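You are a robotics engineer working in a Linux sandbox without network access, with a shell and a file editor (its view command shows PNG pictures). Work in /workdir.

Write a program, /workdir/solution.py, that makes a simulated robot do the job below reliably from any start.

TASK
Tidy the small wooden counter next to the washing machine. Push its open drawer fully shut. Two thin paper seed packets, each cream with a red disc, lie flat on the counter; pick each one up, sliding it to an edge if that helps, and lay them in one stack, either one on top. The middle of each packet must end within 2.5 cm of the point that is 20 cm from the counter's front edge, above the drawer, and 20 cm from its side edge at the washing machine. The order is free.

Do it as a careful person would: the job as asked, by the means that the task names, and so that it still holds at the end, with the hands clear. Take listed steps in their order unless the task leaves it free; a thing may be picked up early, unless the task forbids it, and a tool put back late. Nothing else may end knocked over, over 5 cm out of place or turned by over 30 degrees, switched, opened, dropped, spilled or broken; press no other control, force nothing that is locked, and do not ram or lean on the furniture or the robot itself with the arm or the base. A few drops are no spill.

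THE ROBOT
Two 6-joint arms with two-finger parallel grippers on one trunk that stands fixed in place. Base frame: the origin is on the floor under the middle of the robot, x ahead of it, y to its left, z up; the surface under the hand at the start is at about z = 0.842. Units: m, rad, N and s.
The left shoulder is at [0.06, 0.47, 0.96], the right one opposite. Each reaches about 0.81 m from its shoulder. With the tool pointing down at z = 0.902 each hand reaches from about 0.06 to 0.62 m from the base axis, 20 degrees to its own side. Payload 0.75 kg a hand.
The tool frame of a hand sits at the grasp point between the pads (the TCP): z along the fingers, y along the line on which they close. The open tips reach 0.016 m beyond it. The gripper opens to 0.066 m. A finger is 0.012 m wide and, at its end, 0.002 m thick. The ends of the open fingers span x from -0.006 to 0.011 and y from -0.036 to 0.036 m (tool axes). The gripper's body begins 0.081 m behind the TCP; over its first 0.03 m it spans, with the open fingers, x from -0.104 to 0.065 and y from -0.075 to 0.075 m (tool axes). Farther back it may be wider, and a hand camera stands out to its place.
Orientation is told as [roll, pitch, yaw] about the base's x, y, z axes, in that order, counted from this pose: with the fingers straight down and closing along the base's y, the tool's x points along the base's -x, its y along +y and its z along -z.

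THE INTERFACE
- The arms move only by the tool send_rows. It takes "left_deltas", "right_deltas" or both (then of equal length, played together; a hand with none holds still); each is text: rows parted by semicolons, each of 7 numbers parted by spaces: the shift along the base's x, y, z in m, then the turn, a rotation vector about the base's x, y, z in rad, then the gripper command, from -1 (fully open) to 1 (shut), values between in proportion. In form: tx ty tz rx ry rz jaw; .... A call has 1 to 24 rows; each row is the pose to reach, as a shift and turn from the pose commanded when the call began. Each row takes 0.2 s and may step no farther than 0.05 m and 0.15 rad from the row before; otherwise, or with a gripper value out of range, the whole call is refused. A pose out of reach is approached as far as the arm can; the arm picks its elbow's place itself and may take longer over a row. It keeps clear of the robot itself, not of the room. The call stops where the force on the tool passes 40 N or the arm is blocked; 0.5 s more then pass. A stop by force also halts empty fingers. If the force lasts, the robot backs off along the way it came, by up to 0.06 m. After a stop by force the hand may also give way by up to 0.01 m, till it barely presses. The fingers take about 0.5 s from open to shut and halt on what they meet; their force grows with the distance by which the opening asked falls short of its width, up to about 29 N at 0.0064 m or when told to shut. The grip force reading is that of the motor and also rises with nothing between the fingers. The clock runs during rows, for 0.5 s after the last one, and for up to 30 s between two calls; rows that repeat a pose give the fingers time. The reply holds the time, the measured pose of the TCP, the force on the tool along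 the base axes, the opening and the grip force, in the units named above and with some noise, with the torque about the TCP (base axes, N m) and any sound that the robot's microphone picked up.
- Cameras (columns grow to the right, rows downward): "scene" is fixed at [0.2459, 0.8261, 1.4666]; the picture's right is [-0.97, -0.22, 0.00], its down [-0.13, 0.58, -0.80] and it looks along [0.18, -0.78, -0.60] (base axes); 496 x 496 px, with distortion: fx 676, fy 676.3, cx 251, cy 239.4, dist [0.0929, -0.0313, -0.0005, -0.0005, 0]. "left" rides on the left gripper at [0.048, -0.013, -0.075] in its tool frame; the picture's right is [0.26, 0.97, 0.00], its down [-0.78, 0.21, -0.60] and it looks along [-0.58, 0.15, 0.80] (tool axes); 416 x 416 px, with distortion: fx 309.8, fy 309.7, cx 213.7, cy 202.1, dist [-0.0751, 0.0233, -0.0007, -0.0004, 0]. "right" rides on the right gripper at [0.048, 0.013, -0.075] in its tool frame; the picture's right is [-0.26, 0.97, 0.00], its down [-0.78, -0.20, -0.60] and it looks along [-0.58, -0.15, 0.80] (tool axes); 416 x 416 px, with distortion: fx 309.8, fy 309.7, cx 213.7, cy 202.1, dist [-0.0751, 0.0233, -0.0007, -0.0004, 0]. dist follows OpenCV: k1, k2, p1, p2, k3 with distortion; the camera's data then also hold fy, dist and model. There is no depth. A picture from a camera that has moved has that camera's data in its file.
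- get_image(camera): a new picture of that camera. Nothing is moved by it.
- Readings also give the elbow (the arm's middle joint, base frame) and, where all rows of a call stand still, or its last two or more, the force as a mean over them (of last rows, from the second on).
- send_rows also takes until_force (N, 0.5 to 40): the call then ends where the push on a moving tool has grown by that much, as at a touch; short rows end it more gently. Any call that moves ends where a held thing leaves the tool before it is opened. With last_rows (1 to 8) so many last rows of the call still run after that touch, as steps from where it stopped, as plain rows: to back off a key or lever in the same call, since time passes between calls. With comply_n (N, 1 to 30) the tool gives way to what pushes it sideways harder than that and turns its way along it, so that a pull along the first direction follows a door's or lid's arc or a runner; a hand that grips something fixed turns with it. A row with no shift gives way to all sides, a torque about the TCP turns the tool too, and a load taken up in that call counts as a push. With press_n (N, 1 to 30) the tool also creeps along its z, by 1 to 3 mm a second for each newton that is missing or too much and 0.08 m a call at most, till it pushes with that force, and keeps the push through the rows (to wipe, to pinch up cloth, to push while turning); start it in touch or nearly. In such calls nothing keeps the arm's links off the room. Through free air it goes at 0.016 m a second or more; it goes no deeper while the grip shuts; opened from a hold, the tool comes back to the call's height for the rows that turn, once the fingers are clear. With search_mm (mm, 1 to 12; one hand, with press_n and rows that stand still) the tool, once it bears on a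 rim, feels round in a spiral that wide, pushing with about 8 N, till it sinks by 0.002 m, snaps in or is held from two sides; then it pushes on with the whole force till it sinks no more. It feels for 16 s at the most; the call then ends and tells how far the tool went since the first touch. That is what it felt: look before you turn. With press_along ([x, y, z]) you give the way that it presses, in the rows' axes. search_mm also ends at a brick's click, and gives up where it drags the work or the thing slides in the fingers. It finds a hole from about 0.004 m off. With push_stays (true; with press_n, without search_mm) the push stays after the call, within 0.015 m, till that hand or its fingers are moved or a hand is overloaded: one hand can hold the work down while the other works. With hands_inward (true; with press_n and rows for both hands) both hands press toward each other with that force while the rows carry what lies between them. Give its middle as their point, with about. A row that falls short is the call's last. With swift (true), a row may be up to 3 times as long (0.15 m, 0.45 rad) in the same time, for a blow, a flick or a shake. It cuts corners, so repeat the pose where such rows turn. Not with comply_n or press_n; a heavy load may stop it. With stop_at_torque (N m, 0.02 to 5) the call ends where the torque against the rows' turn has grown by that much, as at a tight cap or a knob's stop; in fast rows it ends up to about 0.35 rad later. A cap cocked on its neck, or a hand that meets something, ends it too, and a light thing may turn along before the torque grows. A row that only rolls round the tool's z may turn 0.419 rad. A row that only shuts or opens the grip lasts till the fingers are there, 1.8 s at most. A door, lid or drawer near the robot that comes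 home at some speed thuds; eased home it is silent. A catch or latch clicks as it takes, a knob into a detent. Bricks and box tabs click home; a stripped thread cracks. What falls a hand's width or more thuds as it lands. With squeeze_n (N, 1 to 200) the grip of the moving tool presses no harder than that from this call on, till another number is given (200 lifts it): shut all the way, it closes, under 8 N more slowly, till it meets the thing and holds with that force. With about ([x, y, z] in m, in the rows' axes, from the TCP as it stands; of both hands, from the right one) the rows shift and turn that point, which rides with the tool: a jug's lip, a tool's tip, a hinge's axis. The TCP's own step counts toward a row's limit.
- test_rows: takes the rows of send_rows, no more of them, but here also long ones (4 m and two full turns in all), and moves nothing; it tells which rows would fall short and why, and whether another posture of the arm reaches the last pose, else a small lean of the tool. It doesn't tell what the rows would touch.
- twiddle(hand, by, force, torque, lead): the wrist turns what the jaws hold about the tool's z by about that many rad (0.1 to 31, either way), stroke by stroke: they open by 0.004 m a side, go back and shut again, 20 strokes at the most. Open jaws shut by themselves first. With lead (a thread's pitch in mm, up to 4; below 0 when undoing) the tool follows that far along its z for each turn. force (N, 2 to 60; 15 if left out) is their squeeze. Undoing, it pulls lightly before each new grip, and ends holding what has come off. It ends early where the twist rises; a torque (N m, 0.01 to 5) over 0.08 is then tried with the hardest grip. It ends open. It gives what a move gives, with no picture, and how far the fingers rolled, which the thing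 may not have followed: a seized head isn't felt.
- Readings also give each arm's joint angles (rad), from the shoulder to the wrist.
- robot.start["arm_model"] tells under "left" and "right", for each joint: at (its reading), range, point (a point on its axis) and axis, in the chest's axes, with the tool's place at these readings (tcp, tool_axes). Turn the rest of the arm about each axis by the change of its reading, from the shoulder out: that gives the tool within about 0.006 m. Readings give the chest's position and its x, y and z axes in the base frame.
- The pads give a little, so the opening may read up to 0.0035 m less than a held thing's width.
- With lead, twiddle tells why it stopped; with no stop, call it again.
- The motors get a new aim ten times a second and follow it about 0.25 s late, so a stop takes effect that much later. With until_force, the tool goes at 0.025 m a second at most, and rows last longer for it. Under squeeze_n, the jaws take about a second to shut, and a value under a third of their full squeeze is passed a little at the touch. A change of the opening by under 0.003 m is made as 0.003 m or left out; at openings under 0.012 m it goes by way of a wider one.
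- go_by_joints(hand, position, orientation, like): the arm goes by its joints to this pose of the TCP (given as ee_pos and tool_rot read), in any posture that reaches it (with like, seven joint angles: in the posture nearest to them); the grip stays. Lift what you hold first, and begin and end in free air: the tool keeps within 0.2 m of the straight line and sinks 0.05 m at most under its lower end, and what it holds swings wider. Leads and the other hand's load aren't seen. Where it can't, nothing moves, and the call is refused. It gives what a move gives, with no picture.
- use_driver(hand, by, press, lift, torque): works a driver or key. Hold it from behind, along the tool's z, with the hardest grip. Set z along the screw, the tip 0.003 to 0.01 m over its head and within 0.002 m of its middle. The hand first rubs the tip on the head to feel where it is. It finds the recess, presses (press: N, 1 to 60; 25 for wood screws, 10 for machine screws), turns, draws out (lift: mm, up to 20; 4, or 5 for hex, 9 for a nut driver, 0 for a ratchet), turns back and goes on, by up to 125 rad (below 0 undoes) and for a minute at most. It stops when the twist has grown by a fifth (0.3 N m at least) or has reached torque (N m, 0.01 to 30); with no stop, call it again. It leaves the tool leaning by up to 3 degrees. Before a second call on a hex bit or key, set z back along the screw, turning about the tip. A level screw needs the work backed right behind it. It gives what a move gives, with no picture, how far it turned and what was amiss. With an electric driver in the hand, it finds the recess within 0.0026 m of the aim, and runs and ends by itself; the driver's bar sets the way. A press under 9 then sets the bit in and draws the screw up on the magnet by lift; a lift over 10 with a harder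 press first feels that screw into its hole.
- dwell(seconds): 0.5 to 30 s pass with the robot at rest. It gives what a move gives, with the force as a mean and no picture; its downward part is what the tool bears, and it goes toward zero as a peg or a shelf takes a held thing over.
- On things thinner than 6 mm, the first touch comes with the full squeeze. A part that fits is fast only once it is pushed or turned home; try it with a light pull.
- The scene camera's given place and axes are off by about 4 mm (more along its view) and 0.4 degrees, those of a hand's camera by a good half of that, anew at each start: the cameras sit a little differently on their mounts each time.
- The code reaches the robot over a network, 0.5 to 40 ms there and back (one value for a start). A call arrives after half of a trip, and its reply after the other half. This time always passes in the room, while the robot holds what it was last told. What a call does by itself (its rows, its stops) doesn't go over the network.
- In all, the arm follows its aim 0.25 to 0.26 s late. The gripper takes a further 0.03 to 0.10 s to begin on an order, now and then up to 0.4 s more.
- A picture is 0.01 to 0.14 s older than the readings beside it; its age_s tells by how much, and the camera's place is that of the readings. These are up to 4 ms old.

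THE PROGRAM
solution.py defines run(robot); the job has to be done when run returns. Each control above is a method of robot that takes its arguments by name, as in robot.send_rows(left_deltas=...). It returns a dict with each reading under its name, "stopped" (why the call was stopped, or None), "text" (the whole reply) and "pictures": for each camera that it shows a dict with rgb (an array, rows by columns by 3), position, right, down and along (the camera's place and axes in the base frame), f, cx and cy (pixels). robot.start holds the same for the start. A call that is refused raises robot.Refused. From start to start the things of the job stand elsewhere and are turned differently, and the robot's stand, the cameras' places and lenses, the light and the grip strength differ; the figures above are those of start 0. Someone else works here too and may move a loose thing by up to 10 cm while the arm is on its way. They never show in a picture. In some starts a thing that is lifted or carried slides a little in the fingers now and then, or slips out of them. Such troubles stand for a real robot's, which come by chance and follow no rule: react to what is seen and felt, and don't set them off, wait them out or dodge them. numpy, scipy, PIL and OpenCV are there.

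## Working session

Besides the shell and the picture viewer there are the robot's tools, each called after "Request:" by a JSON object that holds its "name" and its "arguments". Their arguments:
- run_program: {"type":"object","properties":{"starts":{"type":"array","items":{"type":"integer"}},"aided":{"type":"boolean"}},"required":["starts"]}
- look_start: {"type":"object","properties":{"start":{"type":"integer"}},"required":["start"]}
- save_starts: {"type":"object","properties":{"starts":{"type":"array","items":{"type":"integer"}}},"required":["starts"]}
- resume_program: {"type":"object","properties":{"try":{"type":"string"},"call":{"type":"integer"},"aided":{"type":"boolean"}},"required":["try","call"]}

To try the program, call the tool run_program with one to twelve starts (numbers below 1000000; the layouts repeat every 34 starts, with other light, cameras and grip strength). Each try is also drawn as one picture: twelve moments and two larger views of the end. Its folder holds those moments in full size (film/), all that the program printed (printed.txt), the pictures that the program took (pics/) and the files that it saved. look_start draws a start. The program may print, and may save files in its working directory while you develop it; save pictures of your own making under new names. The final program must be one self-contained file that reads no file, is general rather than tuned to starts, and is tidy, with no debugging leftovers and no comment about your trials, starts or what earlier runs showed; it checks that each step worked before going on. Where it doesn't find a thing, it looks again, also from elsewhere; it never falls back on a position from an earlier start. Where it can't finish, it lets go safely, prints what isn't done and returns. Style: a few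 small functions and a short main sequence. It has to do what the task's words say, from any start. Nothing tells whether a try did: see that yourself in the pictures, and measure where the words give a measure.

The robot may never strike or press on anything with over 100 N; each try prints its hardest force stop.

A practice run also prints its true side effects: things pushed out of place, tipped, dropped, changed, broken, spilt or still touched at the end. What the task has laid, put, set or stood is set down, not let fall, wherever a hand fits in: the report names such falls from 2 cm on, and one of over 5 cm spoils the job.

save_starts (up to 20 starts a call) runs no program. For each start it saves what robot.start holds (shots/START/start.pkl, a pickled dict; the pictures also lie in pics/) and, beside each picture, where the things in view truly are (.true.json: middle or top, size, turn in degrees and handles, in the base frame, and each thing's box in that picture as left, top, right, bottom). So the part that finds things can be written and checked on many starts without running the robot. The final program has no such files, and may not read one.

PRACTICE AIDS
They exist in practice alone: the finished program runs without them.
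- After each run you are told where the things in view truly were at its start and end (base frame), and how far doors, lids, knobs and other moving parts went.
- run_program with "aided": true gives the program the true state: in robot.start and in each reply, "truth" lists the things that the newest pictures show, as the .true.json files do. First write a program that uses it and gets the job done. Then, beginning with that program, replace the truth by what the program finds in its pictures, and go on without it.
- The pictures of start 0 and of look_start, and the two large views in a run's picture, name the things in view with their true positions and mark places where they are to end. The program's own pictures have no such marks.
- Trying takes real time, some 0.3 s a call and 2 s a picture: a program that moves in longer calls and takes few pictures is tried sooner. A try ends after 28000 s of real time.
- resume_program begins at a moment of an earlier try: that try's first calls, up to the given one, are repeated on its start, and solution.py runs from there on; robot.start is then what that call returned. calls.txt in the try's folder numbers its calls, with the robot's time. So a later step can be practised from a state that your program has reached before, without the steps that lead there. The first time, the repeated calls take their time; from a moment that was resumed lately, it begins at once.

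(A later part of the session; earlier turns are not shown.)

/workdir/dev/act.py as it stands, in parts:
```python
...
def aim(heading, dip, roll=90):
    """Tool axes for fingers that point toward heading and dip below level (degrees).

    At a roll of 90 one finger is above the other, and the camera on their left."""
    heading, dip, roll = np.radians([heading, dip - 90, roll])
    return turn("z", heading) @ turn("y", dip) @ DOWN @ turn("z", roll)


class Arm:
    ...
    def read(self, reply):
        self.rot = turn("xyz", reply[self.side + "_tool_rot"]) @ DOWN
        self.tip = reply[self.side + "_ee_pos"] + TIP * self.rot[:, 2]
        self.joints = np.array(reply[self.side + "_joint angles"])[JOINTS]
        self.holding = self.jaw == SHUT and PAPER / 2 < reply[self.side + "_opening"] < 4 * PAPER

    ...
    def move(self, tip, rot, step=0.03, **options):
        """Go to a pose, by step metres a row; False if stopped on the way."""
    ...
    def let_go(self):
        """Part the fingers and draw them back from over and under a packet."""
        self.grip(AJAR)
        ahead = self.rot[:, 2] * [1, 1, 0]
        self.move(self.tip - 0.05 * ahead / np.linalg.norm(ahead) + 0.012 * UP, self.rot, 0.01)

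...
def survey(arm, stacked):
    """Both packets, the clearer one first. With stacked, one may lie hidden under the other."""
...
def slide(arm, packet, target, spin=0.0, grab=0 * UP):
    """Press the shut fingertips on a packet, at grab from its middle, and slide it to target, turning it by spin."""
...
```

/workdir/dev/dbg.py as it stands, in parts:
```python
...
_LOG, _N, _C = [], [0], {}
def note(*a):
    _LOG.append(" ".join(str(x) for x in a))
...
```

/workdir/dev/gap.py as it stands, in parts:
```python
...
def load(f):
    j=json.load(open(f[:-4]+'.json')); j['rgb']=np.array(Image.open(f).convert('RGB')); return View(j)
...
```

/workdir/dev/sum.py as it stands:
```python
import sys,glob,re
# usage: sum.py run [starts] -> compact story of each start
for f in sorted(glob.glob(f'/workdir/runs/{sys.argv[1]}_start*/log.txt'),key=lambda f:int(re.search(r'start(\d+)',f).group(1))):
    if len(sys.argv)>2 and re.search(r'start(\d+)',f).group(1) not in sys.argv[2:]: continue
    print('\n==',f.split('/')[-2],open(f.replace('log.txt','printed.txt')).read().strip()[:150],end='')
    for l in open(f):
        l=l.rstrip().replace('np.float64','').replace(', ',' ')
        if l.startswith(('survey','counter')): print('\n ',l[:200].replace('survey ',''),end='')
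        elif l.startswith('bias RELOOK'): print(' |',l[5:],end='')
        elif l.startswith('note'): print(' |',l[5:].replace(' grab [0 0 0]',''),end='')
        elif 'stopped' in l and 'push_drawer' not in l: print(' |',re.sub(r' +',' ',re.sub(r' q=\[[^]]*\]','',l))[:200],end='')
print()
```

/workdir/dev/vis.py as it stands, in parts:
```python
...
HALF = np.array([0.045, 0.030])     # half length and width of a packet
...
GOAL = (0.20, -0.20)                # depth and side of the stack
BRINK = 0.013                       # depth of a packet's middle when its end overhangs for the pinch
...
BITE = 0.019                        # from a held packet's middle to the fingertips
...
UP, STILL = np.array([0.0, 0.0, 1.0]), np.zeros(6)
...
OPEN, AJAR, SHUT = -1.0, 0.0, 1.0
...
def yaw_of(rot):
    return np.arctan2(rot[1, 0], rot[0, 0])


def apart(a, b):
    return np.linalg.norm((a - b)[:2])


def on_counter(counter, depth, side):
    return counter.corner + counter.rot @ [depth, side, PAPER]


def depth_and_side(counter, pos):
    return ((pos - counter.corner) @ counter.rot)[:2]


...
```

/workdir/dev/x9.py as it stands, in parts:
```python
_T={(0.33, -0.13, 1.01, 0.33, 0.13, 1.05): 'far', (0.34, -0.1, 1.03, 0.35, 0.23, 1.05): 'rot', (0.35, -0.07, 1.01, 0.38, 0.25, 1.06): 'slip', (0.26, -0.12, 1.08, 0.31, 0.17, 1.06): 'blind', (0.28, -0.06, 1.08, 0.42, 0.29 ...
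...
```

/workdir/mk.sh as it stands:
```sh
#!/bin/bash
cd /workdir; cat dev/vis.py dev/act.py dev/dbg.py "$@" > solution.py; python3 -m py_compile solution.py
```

Request:
{"name": "run_program", "arguments": {"starts": [26,27,28,29,30,31]}}

```text
start 26: the program ran to its end; ended at 157 s after 79 calls; force stops 1, the hardest at 40 N; side effects: none; picture: runs/018_start26/film.png
truly, at the start (base frame, m): soap cupboard drawer middle [0.47, -0.02, 0.735], slid to 0.12 (shut 0.0, open 0.336); seed packet middle [0.53, 0.23, 0.856], its own corners [[0.575, 0.199, 0.855], [0.576, 0.259, 0.855], [0.486, 0.261, 0.855], [0.485, 0.201, 0.855]], 100% lying open; folding top top [0.65, -0.02, 0.855], turned -90.0 degrees; seed packet middle [0.52, -0.01, 0.856], its own corners [[0.563, -0.042, 0.855], [0.567, 0.017, 0.855], [0.477, 0.022, 0.855], [0.473, -0.037, 0.855]], 100% lying open; laundry soap bar middle [0.371, 0.231, 0.724], turned -88.0 degrees; laundry soap bar middle [0.371, 0.133, 0.724], turned -88.0 degrees; washing machine start button middle [0.334, 0.395, 0.76], slid to -0.0 (shut 0.0, open 0.002); second peg jaw middle [0.551, -0.184, 0.869], turned to -0.0 degrees (shut 0.0, open 9.0); laundry soap bar middle [0.371, -0.059, 0.724], turned -94.0 degrees; laundry soap bar middle [0.37, -0.155, 0.724], turned -86.0 degrees; laundry soap bar middle [0.369, 0.037, 0.724], turned -86.0 degrees; third peg jaw middle [0.583, -0.163, 0.869], turned to -0.0 degrees (shut 0.0, open 9.0); blue clothes peg middle [0.583, -0.165, 0.862], turned 79.0 degrees; seventh peg jaw middle [0.59, -0.216, 0.869], turned to -0.0 degrees (shut 0.0, open 9.0); wooden clothes peg middle [0.589, -0.218, 0.862], turned 57.0 degrees; sixth peg jaw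 middle [0.625, -0.176, 0.869], turned to -0.0 degrees (shut 0.0, open 9.0)
truly, at the end (base frame, m): soap cupboard drawer middle [0.59, -0.02, 0.735], slid to -0.0 (shut 0.0, open 0.336); seed packet middle [0.618, 0.116, 0.856], its own corners [[0.663, 0.087, 0.855], [0.662, 0.147, 0.855], [0.572, 0.145, 0.855], [0.573, 0.085, 0.855]], 100% lying open; folding top top [0.65, -0.02, 0.855], turned -90.0 degrees; seed packet middle [0.615, 0.121, 0.856], its own corners [[0.661, 0.093, 0.856], [0.659, 0.152, 0.855], [0.569, 0.15, 0.855], [0.571, 0.09, 0.855]], 100% lying open; second peg jaw middle [0.551, -0.184, 0.869], turned to -0.0 degrees (shut 0.0, open 9.0); third peg jaw middle [0.583, -0.163, 0.869], turned to -0.0 degrees (shut 0.0, open 9.0); blue clothes peg middle [0.583, -0.165, 0.862], turned 79.0 degrees; seventh peg jaw middle [0.59, -0.216, 0.869], turned to -0.0 degrees (shut 0.0, open 9.0); sixth peg jaw middle [0.625, -0.176, 0.869], turned to -0.0 degrees (shut 0.0, open 9.0); red clothes peg middle [0.625, -0.179, 0.862], turned 104.0 degrees; peg basket middle [0.63, -0.196, 0.88], turned -87.0 degrees; fifth peg jaw middle [0.63, -0.237, 0.869], turned to -0.0 degrees (shut 0.0, open 9.0); yellow clothes peg middle [0.632, -0.238, 0.862], turned 164.0 degrees; ninth peg jaw middle [0.642, -0.173, 0.869], turned to -0.0 degrees (shut 0.0, open 9.0); wooden clothes peg middle [0.642, -0.171, 0.862], turned -77.0 degrees
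truly, parts that move: soap cupboard drawer slides from 0 (shut) to 336 (open) mm: 120 at the start, -0 to 120 on the way, -0 at the end; washing machine start button slides from 0 (shut) to 2 (open) mm: -0 at the start, -0 to -0 on the way, -0 at the end; second peg jaw turns from 0 (shut) to 9 (open) degrees: -0 at the start, -0 to -0 on the way, -0 at the end; third peg jaw turns from 0 (shut) to 9 (open) degrees: -0 at the start, -0 to -0 on the way, -0 at the end; seventh peg jaw turns from 0 (shut) to 9 (open) degrees: -0 at the start, -0 to -0 on the way, -0 at the end; sixth peg jaw turns from 0 (shut) to 9 (open) degrees: -0 at the start, -0 to -0 on the way, -0 at the end; soap cupboard left door turns from 0 (shut) to 92 (open) degrees: 0 at the start, 0 to 0 on the way, 0 at the end; ninth peg jaw turns from 0 (shut) to 9 (open) degrees: -0 at the start, -0 to -0 on the way, -0 at the end
Done: the drawer is shut and the seed packets lie stacked at the goal.

start 27: the program ran to its end; ended at 151 s after 78 calls; force stops 1, the hardest at 40 N; side effects: none; picture: runs/018_start27/film.png
truly, at the start (base frame, m): soap cupboard drawer middle [0.47, 0.03, 0.735], slid to 0.12 (shut 0.0, open 0.336); seed packet middle [0.53, 0.28, 0.856], its own corners [[0.575, 0.249, 0.855], [0.575, 0.309, 0.855], [0.486, 0.311, 0.855], [0.485, 0.251, 0.855]], 100% lying open; folding top top [0.65, 0.03, 0.855], turned -90.0 degrees; seed packet middle [0.52, 0.04, 0.856], its own corners [[0.563, 0.008, 0.855], [0.567, 0.067, 0.855], [0.477, 0.073, 0.855], [0.473, 0.013, 0.855]], 100% lying open; laundry soap bar middle [0.37, -0.105, 0.724], turned -86.0 degrees; second peg jaw middle [0.588, -0.168, 0.869], turned to -0.0 degrees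 (shut 0.0, open 9.0); laundry soap bar middle [0.371, -0.009, 0.724], turned -94.0 degrees; third peg jaw middle [0.62, -0.147, 0.869], turned to -0.0 degrees (shut 0.0, open 9.0); blue clothes peg middle [0.62, -0.149, 0.862], turned 79.0 degrees; seventh peg jaw middle [0.627, -0.2, 0.869], turned to -0.0 degrees (shut 0.0, open 9.0); wooden clothes peg middle [0.626, -0.202, 0.862], turned 57.0 degrees; laundry soap bar middle [0.369, 0.087, 0.724], turned -86.0 degrees; sixth peg jaw middle [0.662, -0.16, 0.869], turned to -0.0 degrees (shut 0.0, open 9.0); red clothes peg middle [0.662, -0.162, 0.862], turned 104.0 degrees; peg basket middle [0.667, -0.18, 0.88], turned -87.0 degrees; laundry soap bar middle [0.371, 0.281, 0.724], turned -88.0 degrees
truly, at the end (base frame, m): soap cupboard drawer middle [0.59, 0.03, 0.735], slid to -0.0 (shut 0.0, open 0.336); seed packet middle [0.62, 0.171, 0.856], its own corners [[0.665, 0.14, 0.855], [0.666, 0.2, 0.855], [0.576, 0.202, 0.855], [0.575, 0.142, 0.855]], 100% lying open; folding top top [0.65, 0.03, 0.855], turned -90.0 degrees; seed packet middle [0.613, 0.175, 0.856], its own corners [[0.658, 0.145, 0.856], [0.658, 0.205, 0.855], [0.568, 0.205, 0.855], [0.568, 0.145, 0.855]], 100% lying open; second peg jaw middle [0.588, -0.168, 0.869], turned to -0.0 degrees (shut 0.0, open 9.0); third peg jaw middle [0.62, -0.147, 0.869], turned to -0.0 degrees (shut 0.0, open 9.0); seventh peg jaw middle [0.627, -0.2, 0.869], turned to -0.0 degrees (shut 0.0, open 9.0); wooden clothes peg middle [0.626, -0.202, 0.862], turned 57.0 degrees; sixth peg jaw middle [0.662, -0.16, 0.869], turned to -0.0 degrees (shut 0.0, open 9.0); peg basket middle [0.667, -0.18, 0.88], turned -87.0 degrees; fifth peg jaw middle [0.667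, -0.221, 0.869], turned to -0.0 degrees (shut 0.0, open 9.0); yellow clothes peg middle [0.669, -0.222, 0.862], turned 164.0 degrees
truly, parts that move: soap cupboard drawer slides from 0 (shut) to 336 (open) mm: 120 at the start, -0 to 120 on the way, -0 at the end; second peg jaw turns from 0 (shut) to 9 (open) degrees: -0 at the start, -0 to -0 on the way, -0 at the end; third peg jaw turns from 0 (shut) to 9 (open) degrees: -0 at the start, -0 to -0 on the way, -0 at the end; seventh peg jaw turns from 0 (shut) to 9 (open) degrees: -0 at the start, -0 to -0 on the way, -0 at the end; sixth peg jaw turns from 0 (shut) to 9 (open) degrees: -0 at the start, -0 to -0 on the way, -0 at the end; washing machine start button slides from 0 (shut) to 2 (open) mm: -0 at the start, -0 to -0 on the way, -0 at the end; fifth peg jaw turns from 0 (shut) to 9 (open) degrees: -0 at the start, -0 to -0 on the way, -0 at the end; ninth peg jaw turns from 0 (shut) to 9 (open) degrees: -0 at the start, -0 to -0 on the way, -0 at the end
Done: the drawer is shut and the seed packets lie stacked at the goal.

start 28: the program ran to its end; ended at 153 s after 79 calls; force stops 1, the hardest at 48 N; side effects: none; picture: runs/018_start28/film.png
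truly, at the start (base frame, m): soap cupboard drawer middle [0.47, -0.02, 0.735], slid to 0.12 (shut 0.0, open 0.336); seed packet middle [0.53, 0.23, 0.856], its own corners [[0.575, 0.199, 0.855], [0.576, 0.259, 0.855], [0.486, 0.261, 0.855], [0.485, 0.201, 0.855]], 100% lying open; folding top top [0.65, -0.02, 0.855], turned -90.0 degrees; seed packet middle [0.52, -0.01, 0.856], its own corners [[0.563, -0.042, 0.855], [0.567, 0.017, 0.855], [0.477, 0.022, 0.855], [0.473, -0.037, 0.855]], 100% lying open; second peg jaw middle [0.439, -0.218, 0.869], turned to -0.0 degrees (shut 0.0, open 9.0); wooden clothes peg middle [0.439, -0.216, 0.862], turned -110.0 degrees; third peg jaw middle [0.471, -0.197, 0.869], turned to -0.0 degrees (shut 0.0, open 9.0); blue clothes peg middle [0.471, -0.199, 0.862], turned 79.0 degrees; seventh peg jaw middle [0.478, -0.25, 0.869], turned to -0.0 degrees (shut 0.0, open 9.0); sixth peg jaw middle [0.513, -0.21, 0.869], turned to -0.0 degrees (shut 0.0, open 9.0); wooden clothes peg middle [0.477, -0.252, 0.862], turned 57.0 degrees; red clothes peg middle [0.513, -0.213, 0.862], turned 104.0 degrees; ninth peg jaw middle [0.53, -0.207, 0.869], turned to -0.0 degrees (shut 0.0, open 9.0); peg basket middle [0.518, -0.23, 0.88], turned -87.0 degrees; wooden clothes peg middle [0.53, -0.205, 0.862], turned -77.0 degrees; fifth peg jaw middle [0.518, -0.271, 0.869], turned to -0.0 degrees (shut 0.0, open 9.0)
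truly, at the end (base frame, m): soap cupboard drawer middle [0.59, -0.02, 0.735], slid to -0.0 (shut 0.0, open 0.336); seed packet middle [0.624, 0.125, 0.856], its own corners [[0.668, 0.093, 0.855], [0.67, 0.153, 0.855], [0.58, 0.156, 0.855], [0.578, 0.096, 0.855]], 100% lying open; folding top top [0.65, -0.02, 0.855], turned -90.0 degrees; seed packet middle [0.622, 0.119, 0.856], its own corners [[0.668, 0.089, 0.855], [0.667, 0.149, 0.856], [0.577, 0.148, 0.855], [0.578, 0.089, 0.855]], 100% lying open; second peg jaw middle [0.439, -0.218, 0.869], turned to -0.0 degrees (shut 0.0, open 9.0); wooden clothes peg middle [0.439, -0.216, 0.862], turned -110.0 degrees; third peg jaw middle [0.471, -0.197, 0.869], turned to -0.0 degrees (shut 0.0, open 9.0); blue clothes peg middle [0.471, -0.199, 0.862], turned 79.0 degrees; seventh peg jaw middle [0.478, -0.25, 0.869], turned to -0.0 degrees (shut 0.0, open 9.0); wooden clothes peg middle [0.477, -0.252, 0.862], turned 57.0 degrees; sixth peg jaw middle [0.513, -0.21, 0.869], turned to -0.0 degrees (shut 0.0, open 9.0); red clothes peg middle [0.513, -0.213, 0.862], turned 104.0 degrees; peg basket middle [0.518, -0.23, 0.88], turned -87.0 degrees; fifth peg jaw middle [0.518, -0.271, 0.869], turned to -0.0 degrees (shut 0.0, open 9.0); yellow clothes peg middle [0.52, -0.272, 0.862], turned 164.0 degrees; ninth peg jaw middle [0.53, -0.207, 0.869], turned to -0.0 degrees (shut 0.0, open 9.0)
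truly, parts that move: soap cupboard drawer slides from 0 (shut) to 336 (open) mm: 120 at the start, -0 to 120 on the way, -0 at the end; second peg jaw turns from 0 (shut) to 9 (open) degrees: -0 at the start, -0 to -0 on the way, -0 at the end; third peg jaw turns from 0 (shut) to 9 (open) degrees: -0 at the start, -0 to -0 on the way, -0 at the end; seventh peg jaw turns from 0 (shut) to 9 (open) degrees: -0 at the start, -0 to -0 on the way, -0 at the end; sixth peg jaw turns from 0 (shut) to 9 (open) degrees: -0 at the start, -0 to -0 on the way, -0 at the end; ninth peg jaw turns from 0 (shut) to 9 (open) degrees: -0 at the start, -0 to -0 on the way, -0 at the end; fifth peg jaw turns from 0 (shut) to 9 (open) degrees: -0 at the start, -0 to -0 on the way, -0 at the end; washing machine start button slides from 0 (shut) to 2 (open) mm: -0 at the start, -0 to -0 on the way, -0 at the end
Done: the drawer is shut and the seed packets lie stacked at the goal.

start 29: the program ran to its end; ended at 155 s after 76 calls; force stops 1, the hardest at 40 N; side effects: none; picture: runs/018_start29/film.png
truly, at the start (base frame, m): soap cupboard drawer middle [0.47, -0.02, 0.735], slid to 0.12 (shut 0.0, open 0.336); seed packet middle [0.53, 0.23, 0.856], its own corners [[0.575, 0.199, 0.855], [0.576, 0.259, 0.855], [0.486, 0.261, 0.855], [0.485, 0.201, 0.855]], 100% lying open; folding top top [0.65, -0.02, 0.855], turned -90.0 degrees; seed packet middle [0.52, -0.01, 0.856], its own corners [[0.563, -0.042, 0.855], [0.567, 0.017, 0.855], [0.477, 0.022, 0.855], [0.473, -0.037, 0.855]], 100% lying open; second peg jaw middle [0.551, -0.151, 0.869], turned to -0.0 degrees (shut 0.0, open 9.0); wooden clothes peg middle [0.551, -0.149, 0.862],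 turned -110.0 degrees; laundry soap bar middle [0.371, 0.133, 0.724], turned -88.0 degrees; laundry soap bar middle [0.371, -0.059, 0.724], turned -94.0 degrees; laundry soap bar middle [0.371, 0.231, 0.724], turned -88.0 degrees; laundry soap bar middle [0.37, -0.155, 0.724], turned -86.0 degrees; third peg jaw middle [0.583, -0.13, 0.869], turned to -0.0 degrees (shut 0.0, open 9.0); blue clothes peg middle [0.583, -0.132, 0.862], turned 79.0 degrees; seventh peg jaw middle [0.59, -0.183, 0.869], turned to -0.0 degrees (shut 0.0, open 9.0); laundry soap bar middle [0.369, 0.037, 0.724], turned -86.0 degrees; wooden clothes peg middle [0.589, -0.185, 0.862], turned 57.0 degrees; washing machine start button middle [0.334, 0.395, 0.76], slid to -0.0 (shut 0.0, open 0.002)
truly, at the end (base frame, m): soap cupboard drawer middle [0.59, -0.02, 0.735], slid to -0.0 (shut 0.0, open 0.336); seed packet middle [0.615, 0.123, 0.856], its own corners [[0.659, 0.092, 0.855], [0.661, 0.152, 0.855], [0.571, 0.154, 0.855], [0.57, 0.094, 0.855]], 100% lying open; folding top top [0.65, -0.02, 0.855], turned -90.0 degrees; seed packet middle [0.612, 0.131, 0.856], its own corners [[0.657, 0.101, 0.856], [0.657, 0.161, 0.855], [0.567, 0.16, 0.855], [0.567, 0.1, 0.855]], 100% lying open; second peg jaw middle [0.551, -0.151, 0.869], turned to -0.0 degrees (shut 0.0, open 9.0); seventh peg jaw middle [0.59, -0.183, 0.869], turned to -0.0 degrees (shut 0.0, open 9.0); third peg jaw middle [0.583, -0.13, 0.869], turned to -0.0 degrees (shut 0.0, open 9.0); wooden clothes peg middle [0.589, -0.185, 0.862], turned 57.0 degrees; blue clothes peg middle [0.583, -0.132, 0.862], turned 79.0 degrees; sixth peg jaw middle [0.625, -0.143, 0.869], turned to -0.0 degrees (shut 0.0, open 9.0);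 fifth peg jaw middle [0.63, -0.204, 0.869], turned to -0.0 degrees (shut 0.0, open 9.0); red clothes peg middle [0.625, -0.146, 0.862], turned 104.0 degrees; yellow clothes peg middle [0.632, -0.205, 0.862], turned 164.0 degrees; peg basket middle [0.63, -0.163, 0.88], turned -87.0 degrees; ninth peg jaw middle [0.642, -0.14, 0.869], turned to -0.0 degrees (shut 0.0, open 9.0); wooden clothes peg middle [0.642, -0.138, 0.862], turned -77.0 degrees
truly, parts that move: soap cupboard drawer slides from 0 (shut) to 336 (open) mm: 120 at the start, -0 to 120 on the way, -0 at the end; second peg jaw turns from 0 (shut) to 9 (open) degrees: -0 at the start, -0 to -0 on the way, -0 at the end; third peg jaw turns from 0 (shut) to 9 (open) degrees: -0 at the start, -0 to -0 on the way, -0 at the end; seventh peg jaw turns from 0 (shut) to 9 (open) degrees: -0 at the start, -0 to -0 on the way, -0 at the end; washing machine start button slides from 0 (shut) to 2 (open) mm: -0 at the start, -0 to -0 on the way, -0 at the end; sixth peg jaw turns from 0 (shut) to 9 (open) degrees: -0 at the start, -0 to -0 on the way, -0 at the end; fifth peg jaw turns from 0 (shut) to 9 (open) degrees: -0 at the start, -0 to -0 on the way, -0 at the end; ninth peg jaw turns from 0 (shut) to 9 (open) degrees: -0 at the start, -0 to -0 on the way, -0 at the end
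Done: the drawer is shut and the seed packets lie stacked at the goal.

start 30: the program ran to its end; ended at 150 s after 76 calls; force stops 1, the hardest at 40 N; side effects: none; picture: runs/018_start30/film.png
truly, at the start (base frame, m): soap cupboard drawer middle [0.52, -0.02, 0.735], slid to 0.12 (shut 0.0, open 0.336); seed packet middle [0.58, 0.23, 0.856], its own corners [[0.625, 0.199, 0.855], [0.625, 0.259, 0.855], [0.536, 0.261, 0.855], [0.535, 0.201, 0.855]], 100% lying open; folding top top [0.7, -0.02, 0.855], turned -90.0 degrees; seed packet middle [0.57, -0.01, 0.856], its own corners [[0.613, -0.042, 0.855], [0.617, 0.017, 0.855], [0.527, 0.023, 0.855], [0.523, -0.037, 0.855]], 100% lying open; second peg jaw middle [0.537, -0.218, 0.869], turned to -0.0 degrees (shut 0.0, open 9.0); third peg jaw middle [0.569, -0.197, 0.869], turned to -0.0 degrees (shut 0.0, open 9.0); blue clothes peg middle [0.569, -0.199, 0.862], turned 79.0 degrees; laundry soap bar middle [0.42, -0.155, 0.724], turned -86.0 degrees; laundry soap bar middle [0.421, -0.059, 0.724], turned -94.0 degrees; seventh peg jaw middle [0.576, -0.25, 0.869], turned to -0.0 degrees (shut 0.0, open 9.0); wooden clothes peg middle [0.575, -0.252, 0.862], turned 57.0 degrees; sixth peg jaw middle [0.611, -0.21, 0.869], turned to -0.0 degrees (shut 0.0, open 9.0); red clothes peg middle [0.611, -0.212, 0.862], turned 104.0 degrees; laundry soap bar middle [0.421, 0.133, 0.724], turned -87.0 degrees; peg basket middle [0.616, -0.23, 0.88], turned -87.0 degrees; ninth peg jaw middle [0.628, -0.207, 0.869], turned to -0.0 degrees (shut 0.0, open 9.0)
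truly, at the end (base frame, m): soap cupboard drawer middle [0.64, -0.02, 0.735], slid to -0.0 (shut 0.0, open 0.336); seed packet middle [0.669, 0.12, 0.856], its own corners [[0.714, 0.09, 0.855], [0.714, 0.15, 0.855], [0.624, 0.15, 0.855], [0.624, 0.09, 0.855]], 100% lying open; folding top top [0.7, -0.02, 0.855], turned -90.0 degrees; seed packet middle [0.663, 0.118, 0.856], its own corners [[0.708, 0.087, 0.855], [0.708, 0.147, 0.856], [0.618, 0.148, 0.855], [0.618, 0.088, 0.855]], 100% lying open; second peg jaw middle [0.537, -0.218, 0.869], turned to -0.0 degrees (shut 0.0, open 9.0); third peg jaw middle [0.569, -0.197, 0.869], turned to -0.0 degrees (shut 0.0, open 9.0); seventh peg jaw middle [0.576, -0.25, 0.869], turned to -0.0 degrees (shut 0.0, open 9.0); wooden clothes peg middle [0.575, -0.252, 0.862], turned 57.0 degrees; sixth peg jaw middle [0.611, -0.21, 0.869], turned to -0.0 degrees (shut 0.0, open 9.0); peg basket middle [0.616, -0.23, 0.88], turned -87.0 degrees; fifth peg jaw middle [0.616, -0.271, 0.869], turned to -0.0 degrees (shut 0.0, open 9.0); yellow clothes peg middle [0.618, -0.272, 0.862], turned 164.0 degrees; ninth peg jaw middle [0.628, -0.207, 0.869], turned to -0.0 degrees (shut 0.0, open 9.0); first peg jaw middle [0.661, -0.247, 0.869], turned to -0.0 degrees (shut 0.0, open 9.0); red clothes peg middle [0.662, -0.249, 0.862], turned 109.0 degrees
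truly, parts that move: soap cupboard drawer slides from 0 (shut) to 336 (open) mm: 120 at the start, -0 to 120 on the way, -0 at the end; second peg jaw turns from 0 (shut) to 9 (open) degrees: -0 at the start, -0 to -0 on the way, -0 at the end; third peg jaw turns from 0 (shut) to 9 (open) degrees: -0 at the start, -0 to -0 on the way, -0 at the end; seventh peg jaw turns from 0 (shut) to 9 (open) degrees: -0 at the start, -0 to -0 on the way, -0 at the end; sixth peg jaw turns from 0 (shut) to 9 (open) degrees: -0 at the start, -0 to -0 on the way, -0 at the end; ninth peg jaw turns from 0 (shut) to 9 (open) degrees: -0 at the start, -0 to -0 on the way, -0 at the end; washing machine start button slides from 0 (shut) to 2 (open) mm: -0 at the start, -0 to -0 on the way, -0 at the end; fifth peg jaw turns from 0 (shut) to 9 (open) degrees: -0 at the start, -0 to -0 on the way, -0 at the end
Done: the drawer is shut and the seed packets lie stacked at the goal.

start 31: the program ran to its end; ended at 159 s after 82 calls; force stops 1, the hardest at 40 N; side effects: none; picture: runs/018_start31/film.png
truly, at the start (base frame, m): soap cupboard drawer middle [0.47, -0.02, 0.735], slid to 0.12 (shut 0.0, open 0.336); seed packet middle [0.53, 0.23, 0.856], its own corners [[0.575, 0.199, 0.855], [0.576, 0.259, 0.855], [0.486, 0.261, 0.855], [0.485, 0.201, 0.855]], 100% lying open; folding top top [0.65, -0.02, 0.855], turned -90.0 degrees; seed packet middle [0.52, -0.01, 0.856], its own corners [[0.563, -0.042, 0.855], [0.567, 0.017, 0.855], [0.477, 0.022, 0.855], [0.473, -0.037, 0.855]], 100% lying open; laundry soap bar middle [0.37, -0.155, 0.724], turned -86.0 degrees; laundry soap bar middle [0.371, -0.059, 0.724], turned -94.0 degrees; laundry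 soap bar middle [0.369, 0.037, 0.724], turned -86.0 degrees; laundry soap bar middle [0.371, 0.133, 0.724], turned -88.0 degrees; laundry soap bar middle [0.371, 0.231, 0.724], turned -88.0 degrees; second peg jaw middle [0.684, -0.218, 0.869], turned to -0.0 degrees (shut 0.0, open 9.0); washing machine start button middle [0.334, 0.395, 0.76], slid to -0.0 (shut 0.0, open 0.002); third peg jaw middle [0.716, -0.197, 0.869], turned to -0.0 degrees (shut 0.0, open 9.0); blue clothes peg middle [0.716, -0.199, 0.862], turned 79.0 degrees; seventh peg jaw middle [0.723, -0.25, 0.869], turned to -0.0 degrees (shut 0.0, open 9.0); wooden clothes peg middle [0.722, -0.252, 0.862], turned 57.0 degrees
truly, at the end (base frame, m): soap cupboard drawer middle [0.59, -0.02, 0.735], slid to -0.0 (shut 0.0, open 0.336); seed packet middle [0.618, 0.114, 0.856], its own corners [[0.663, 0.085, 0.855], [0.662, 0.145, 0.855], [0.572, 0.143, 0.855], [0.573, 0.083, 0.855]], 100% lying open; folding top top [0.65, -0.02, 0.855], turned -90.0 degrees; seed packet middle [0.617, 0.114, 0.856], its own corners [[0.663, 0.085, 0.855], [0.661, 0.144, 0.855], [0.571, 0.143, 0.855], [0.573, 0.083, 0.855]], 100% lying open
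truly, parts that move: soap cupboard drawer slides from 0 (shut) to 336 (open) mm: 120 at the start, -0 to 120 on the way, -0 at the end; second peg jaw turns from 0 (shut) to 9 (open) degrees: -0 at the start, -0 to -0 on the way, -0 at the end; washing machine start button slides from 0 (shut) to 2 (open) mm: -0 at the start, -0 to -0 on the way, -0 at the end; third peg jaw turns from 0 (shut) to 9 (open) degrees: -0 at the start, -0 to -0 on the way, -0 at the end; seventh peg jaw turns from 0 (shut) to 9 (open) degrees: -0 at the start, -0 to -0 on the way, -0 at the end; washing machine power button slides from 0 (shut) to 2 (open) mm: -0 at the start, -0 to -0 on the way, -0 at the end; sixth peg jaw turns from 0 (shut) to 9 (open) degrees: -0 at the start, -0 to -0 on the way, -0 at the end; ninth peg jaw turns from 0 (shut) to 9 (open) degrees: -0 at the start, -0 to -0 on the way, -0 at the end
Done: the drawer is shut and the seed packets lie stacked at the goal.
```

```bash
cd /workdir && python3 dev/sum.py 018
```

```text
== 018_start26 Done: the drawer is shut and the seed packets lie stacked at the goal.
  counter [0.4217 0.3311 0.855 ] 0.5 bias [8 0 0]
  @22 [101 -331 -3 1.0] [111 -90 -1 0.92] | slide to [13 -140] spin 1 bias [1 1 -1] sight 6
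  @34 [101 -331 -3 1.0] [11 -143 0 0.75] | pick True
  @52 [101 -331 -3 1.0] [199 -204 1 0.92] | slide to [13 -270] spin 3 bias [0 0 -1] sight 6
  @64 [200 -204 1 0.91] [9 -275 0 0.75] | pick True
  @79 [198 -199 2 0.74] [199 -205 2 0.0]
== 018_start27 Done: the drawer is shut and the seed packets lie stacked at the goal.
  counter [0.426 0.369 0.855] 0.0 bias [-3 0 0]
  @22 [108 -91 -1 1.0] [100 -331 -3 1.0] | slide to [13 -140] spin 1 bias [-6 1 2] sight 5
  @34 [100 -331 -3 1.0] [14 -142 0 0.75] | pick True
  @49 [199 -200 0 0.99] [100 -331 -3 0.99] | slide to [13 -270] spin 3 bias [-8 2 2] sight 4
  @61 [199 -200 0 1.0] [14 -272 0 0.74] | pick True
  @78 [191 -197 0 0.67] [198 -198 0 0.0]
== 018_start28 Done: the drawer is shut and the seed packets lie stacked at the goal.
  counter [0.4164 0.3271 0.855 ] 0.5 bias [8 0 0]
  @21 [111 -90 -1 1.0] [99 -329 -3 0.99] | slide to [13 -140] spin 1 bias [6 -2 3] sight 4
  @33 [99 -329 -3 0.99] [13 -141 2 0.8] | pick True
  @50 [204 -195 -2 0.99] [99 -329 -3 0.99] | slide to [13 -270] spin 3 bias [6 -4 3] sight 4
  @63 [204 -195 -2 0.99] [10 -273 -1 0.62] | pick True
  @79 [203 -201 0 0.78] [202 -195 0 0.0]
== 018_start29 Done: the drawer is shut and the seed packets lie stacked at the goal.
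  counter [0.41  0.322 0.855] 0.0 bias [16 0 0]
  @21 [101 -331 -4 0.99] [112 -89 -1 0.99] | slide to [13 -140] spin 1 bias [13 -5 4] sight 6
  @33 [101 -331 -4 0.98] [11 -142 1 0.71] | pick True
  @49 [204 -199 -2 0.99] [101 -331 -4 0.98] | slide to [13 -270] spin 4 bias [13 -2 1] sight 6
  @61 [204 -199 -2 0.99] [13 -269 2 0.72] | pick True
  @76 [194 -189 0 0.69] [197 -198 0 0.0]
== 018_start30 Done: the drawer is shut and the seed packets lie stacked at the goal.
  counter [0.4643 0.319  0.855 ] 0.0 bias [12 0 0]
  @22 [109 -90 -1 0.99] [100 -330 -3 0.99] | slide to [13 -140] spin 1 bias [9 7 -1] sight 5
  @34 [100 -330 -3 1.0] [13 -143 -1 0.78] | pick True
  @49 [199 -198 1 1.0] [100 -330 -3 0.99] | slide to [13 -270] spin 3 bias [8 5 0] sight 5
  @61 [199 -198 2 0.99] [11 -274 -2 0.79] | pick True
  @76 [192 -202 0 0.79] [195 -199 0 0.0]
== 018_start31 Done: the drawer is shut and the seed packets lie stacked at the goal.
  counter [0.4161 0.315  0.855 ] 0.0 bias [10 0 0]
  @21 [100 -325 -4 1.0] [110 -86 -1 0.98] | RELOOK now [4 10 0] | slide to [13 -140] spin 1 bias [4 10 0] sight 3
  @27 [100 -325 -4 1.0] [110 -86 -1 0.98] | slide to [13 -140] spin 1 bias [4 10 0] sight 4
  @40 [100 -325 -4 1.0] [11 -138 0 0.72] | pick True
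  @55 [100 -325 -4 1.0] [198 -202 1 0.97] | slide to [13 -270] spin 4 bias [5 8 1] sight 4
  @67 [198 -202 1 0.97] [13 -273 0 0.72] | pick True
  @82 [197 -202 1 0.95] [197 -204 1 0.0]
```

```bash
cd /workdir && cat > dev/mkx.py <<'E'
import pickle,sys
# usage: mkx.py start:scenario ...  -> dev/x9.py
T={tuple(round(float(v),2) for v in pickle.load(open(f'/workdir/shots/{a.split(":")[0]}/start.pkl','rb'))['right_ee_pos'])+tuple(round(float(v),2) for v in pickle.load(open(f'/workdir/shots/{a.split(":")[0]}/start.pkl','rb'))['left_ee_pos']):a.split(':')[1] for a in sys.argv[1:]}
open('/workdir/dev/x9.py','w').write(f"_T={T!r}\n"+open('/workdir/dev/scen.py').read())
E
cat > dev/scen.py <<'E'
def _scen(robot):
    v = np.r_[robot.start["right_ee_pos"], robot.start["left_ee_pos"]]
    return min(_T.items(), key=lambda kv: np.linalg.norm(v - kv[0]))[1]
def _put(arm, counter, frm, to, spin=0, rim=False):
    for _ in range(4):
        p = min(survey(arm, False), key=lambda p: apart(p.pos, on_counter(counter, *frm)))
        g = 0 * UP
        if rim:
            l = ((arm.pivots[0] - p.pos) @ p.rot)[:2]; g = p.rot[:, :2] @ np.clip(0.07 * l / np.linalg.norm(l), 0.012 - HALF, HALF - 0.012)
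        slide(arm, p, on_counter(counter, *to), np.radians(spin), g)
        if arm.jaw == SHUT: break
    note("note ^^ staged")
_stack, _lay, _fpk, _ff, _run0 = stack_packets, lay_down, find_packets, find_front, _run
_S = {"lays": 0}
P1, P2 = (0.11, -0.09), (0.10, -0.33)
def stack_packets(arm, counter):
    s = _S["s"]
    if s == "far": _put(arm, counter, P2, (0.15, -0.36), 0); _put(arm, counter, (0.15, -0.36), (0.18, -0.385), 0, True)
    if s == "rot":
        _put(arm, counter, P1, (0.12, -0.11), 40); _put(arm, counter, (0.12, -0.11), (0.10, -0.12), 40); _put(arm, counter, P2, (0.09, -0.30), 50)
    if s == "rot2":
        _put(arm, counter, P1, (0.06, -0.11), -40); _put(arm, counter, P2, (0.07, -0.25), -30); _put(arm, counter, (0.07, -0.25), (0.08, -0.26), -35)
    if s == "edges": _put(arm, counter, P1, (0.17, -0.04), 0); _put(arm, counter, P2, (0.048, -0.40), 0)
    if s == "neargoal": _put(arm, counter, P1, (0.17, -0.165), 0); _put(arm, counter, P2, (0.155, -0.255), 0)
    _stack(arm, counter)
def lay_down(arm, goal, counter):
    s = _S["s"]; _S["lays"] += 1; n = _S["lays"]
    along, heading = counter.rot[:, 0], np.degrees(yaw_of(counter.rot))
    drop = {("slip", 1): 0.0, ("slip", 3): 0.75, ("slip2", 1): 0.5, ("slip2", 3): 0.88, ("slip3", 2): 0.6}.get((s, n))
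    if drop is not None:
        rest = goal + arm.bias - (BITE + 0.004) * along
        arm.move(arm.tip + 0.035 * along + 0.042 * UP, aim(heading, 24), 0.01)
        if drop: arm.move(arm.tip + drop * (rest + 0.008 * along + 0.056 * UP - arm.tip), aim(heading, 24), 0.02)
        arm.let_go(); note("note ^^ dropped"); return
    off = {("off", 1): [0.015, -0.012, 0], ("off", 2): [0, 0.03, 0], ("off2", 2): [0.024, -0.004, 0], ("behind", 1): [0, 0, 0]}.get((s, n), 0 * UP)
    _lay(arm, goal + off, counter)
    if s == "behind" and n == 1:
        _put(arm, counter, P2, (BRINK, -0.27), 3); _put(arm, counter, GOAL, (0.285, -0.19), 0, True)
def find_packets(view, free=False):
    out = _fpk(view, free)
    if _S["s"] == "blind" and not free:
        out = [p for p in out if depth_and_side(_C["counter"], p.pos)[1] > -0.31]
    if _S["s"] == "gone":
        out = [p for p in out if depth_and_side(_C["counter"], p.pos)[1] > -0.25]
    return out
def find_front(view, drawer):
    if _S["s"] == "blind" and view.origin[2] > 1.3 and _N[0] < 10: return None
    return _ff(view, drawer)
def _run(robot):
    _S["s"] = _scen(robot); note("counter scenario", _S["s"]); _run0(robot)
E
python3 dev/mkx.py 30:far 2:rot 5:slip 3:blind 24:behind 9:off && ./mk.sh dev/x9.py
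```

```text
(no output)
```

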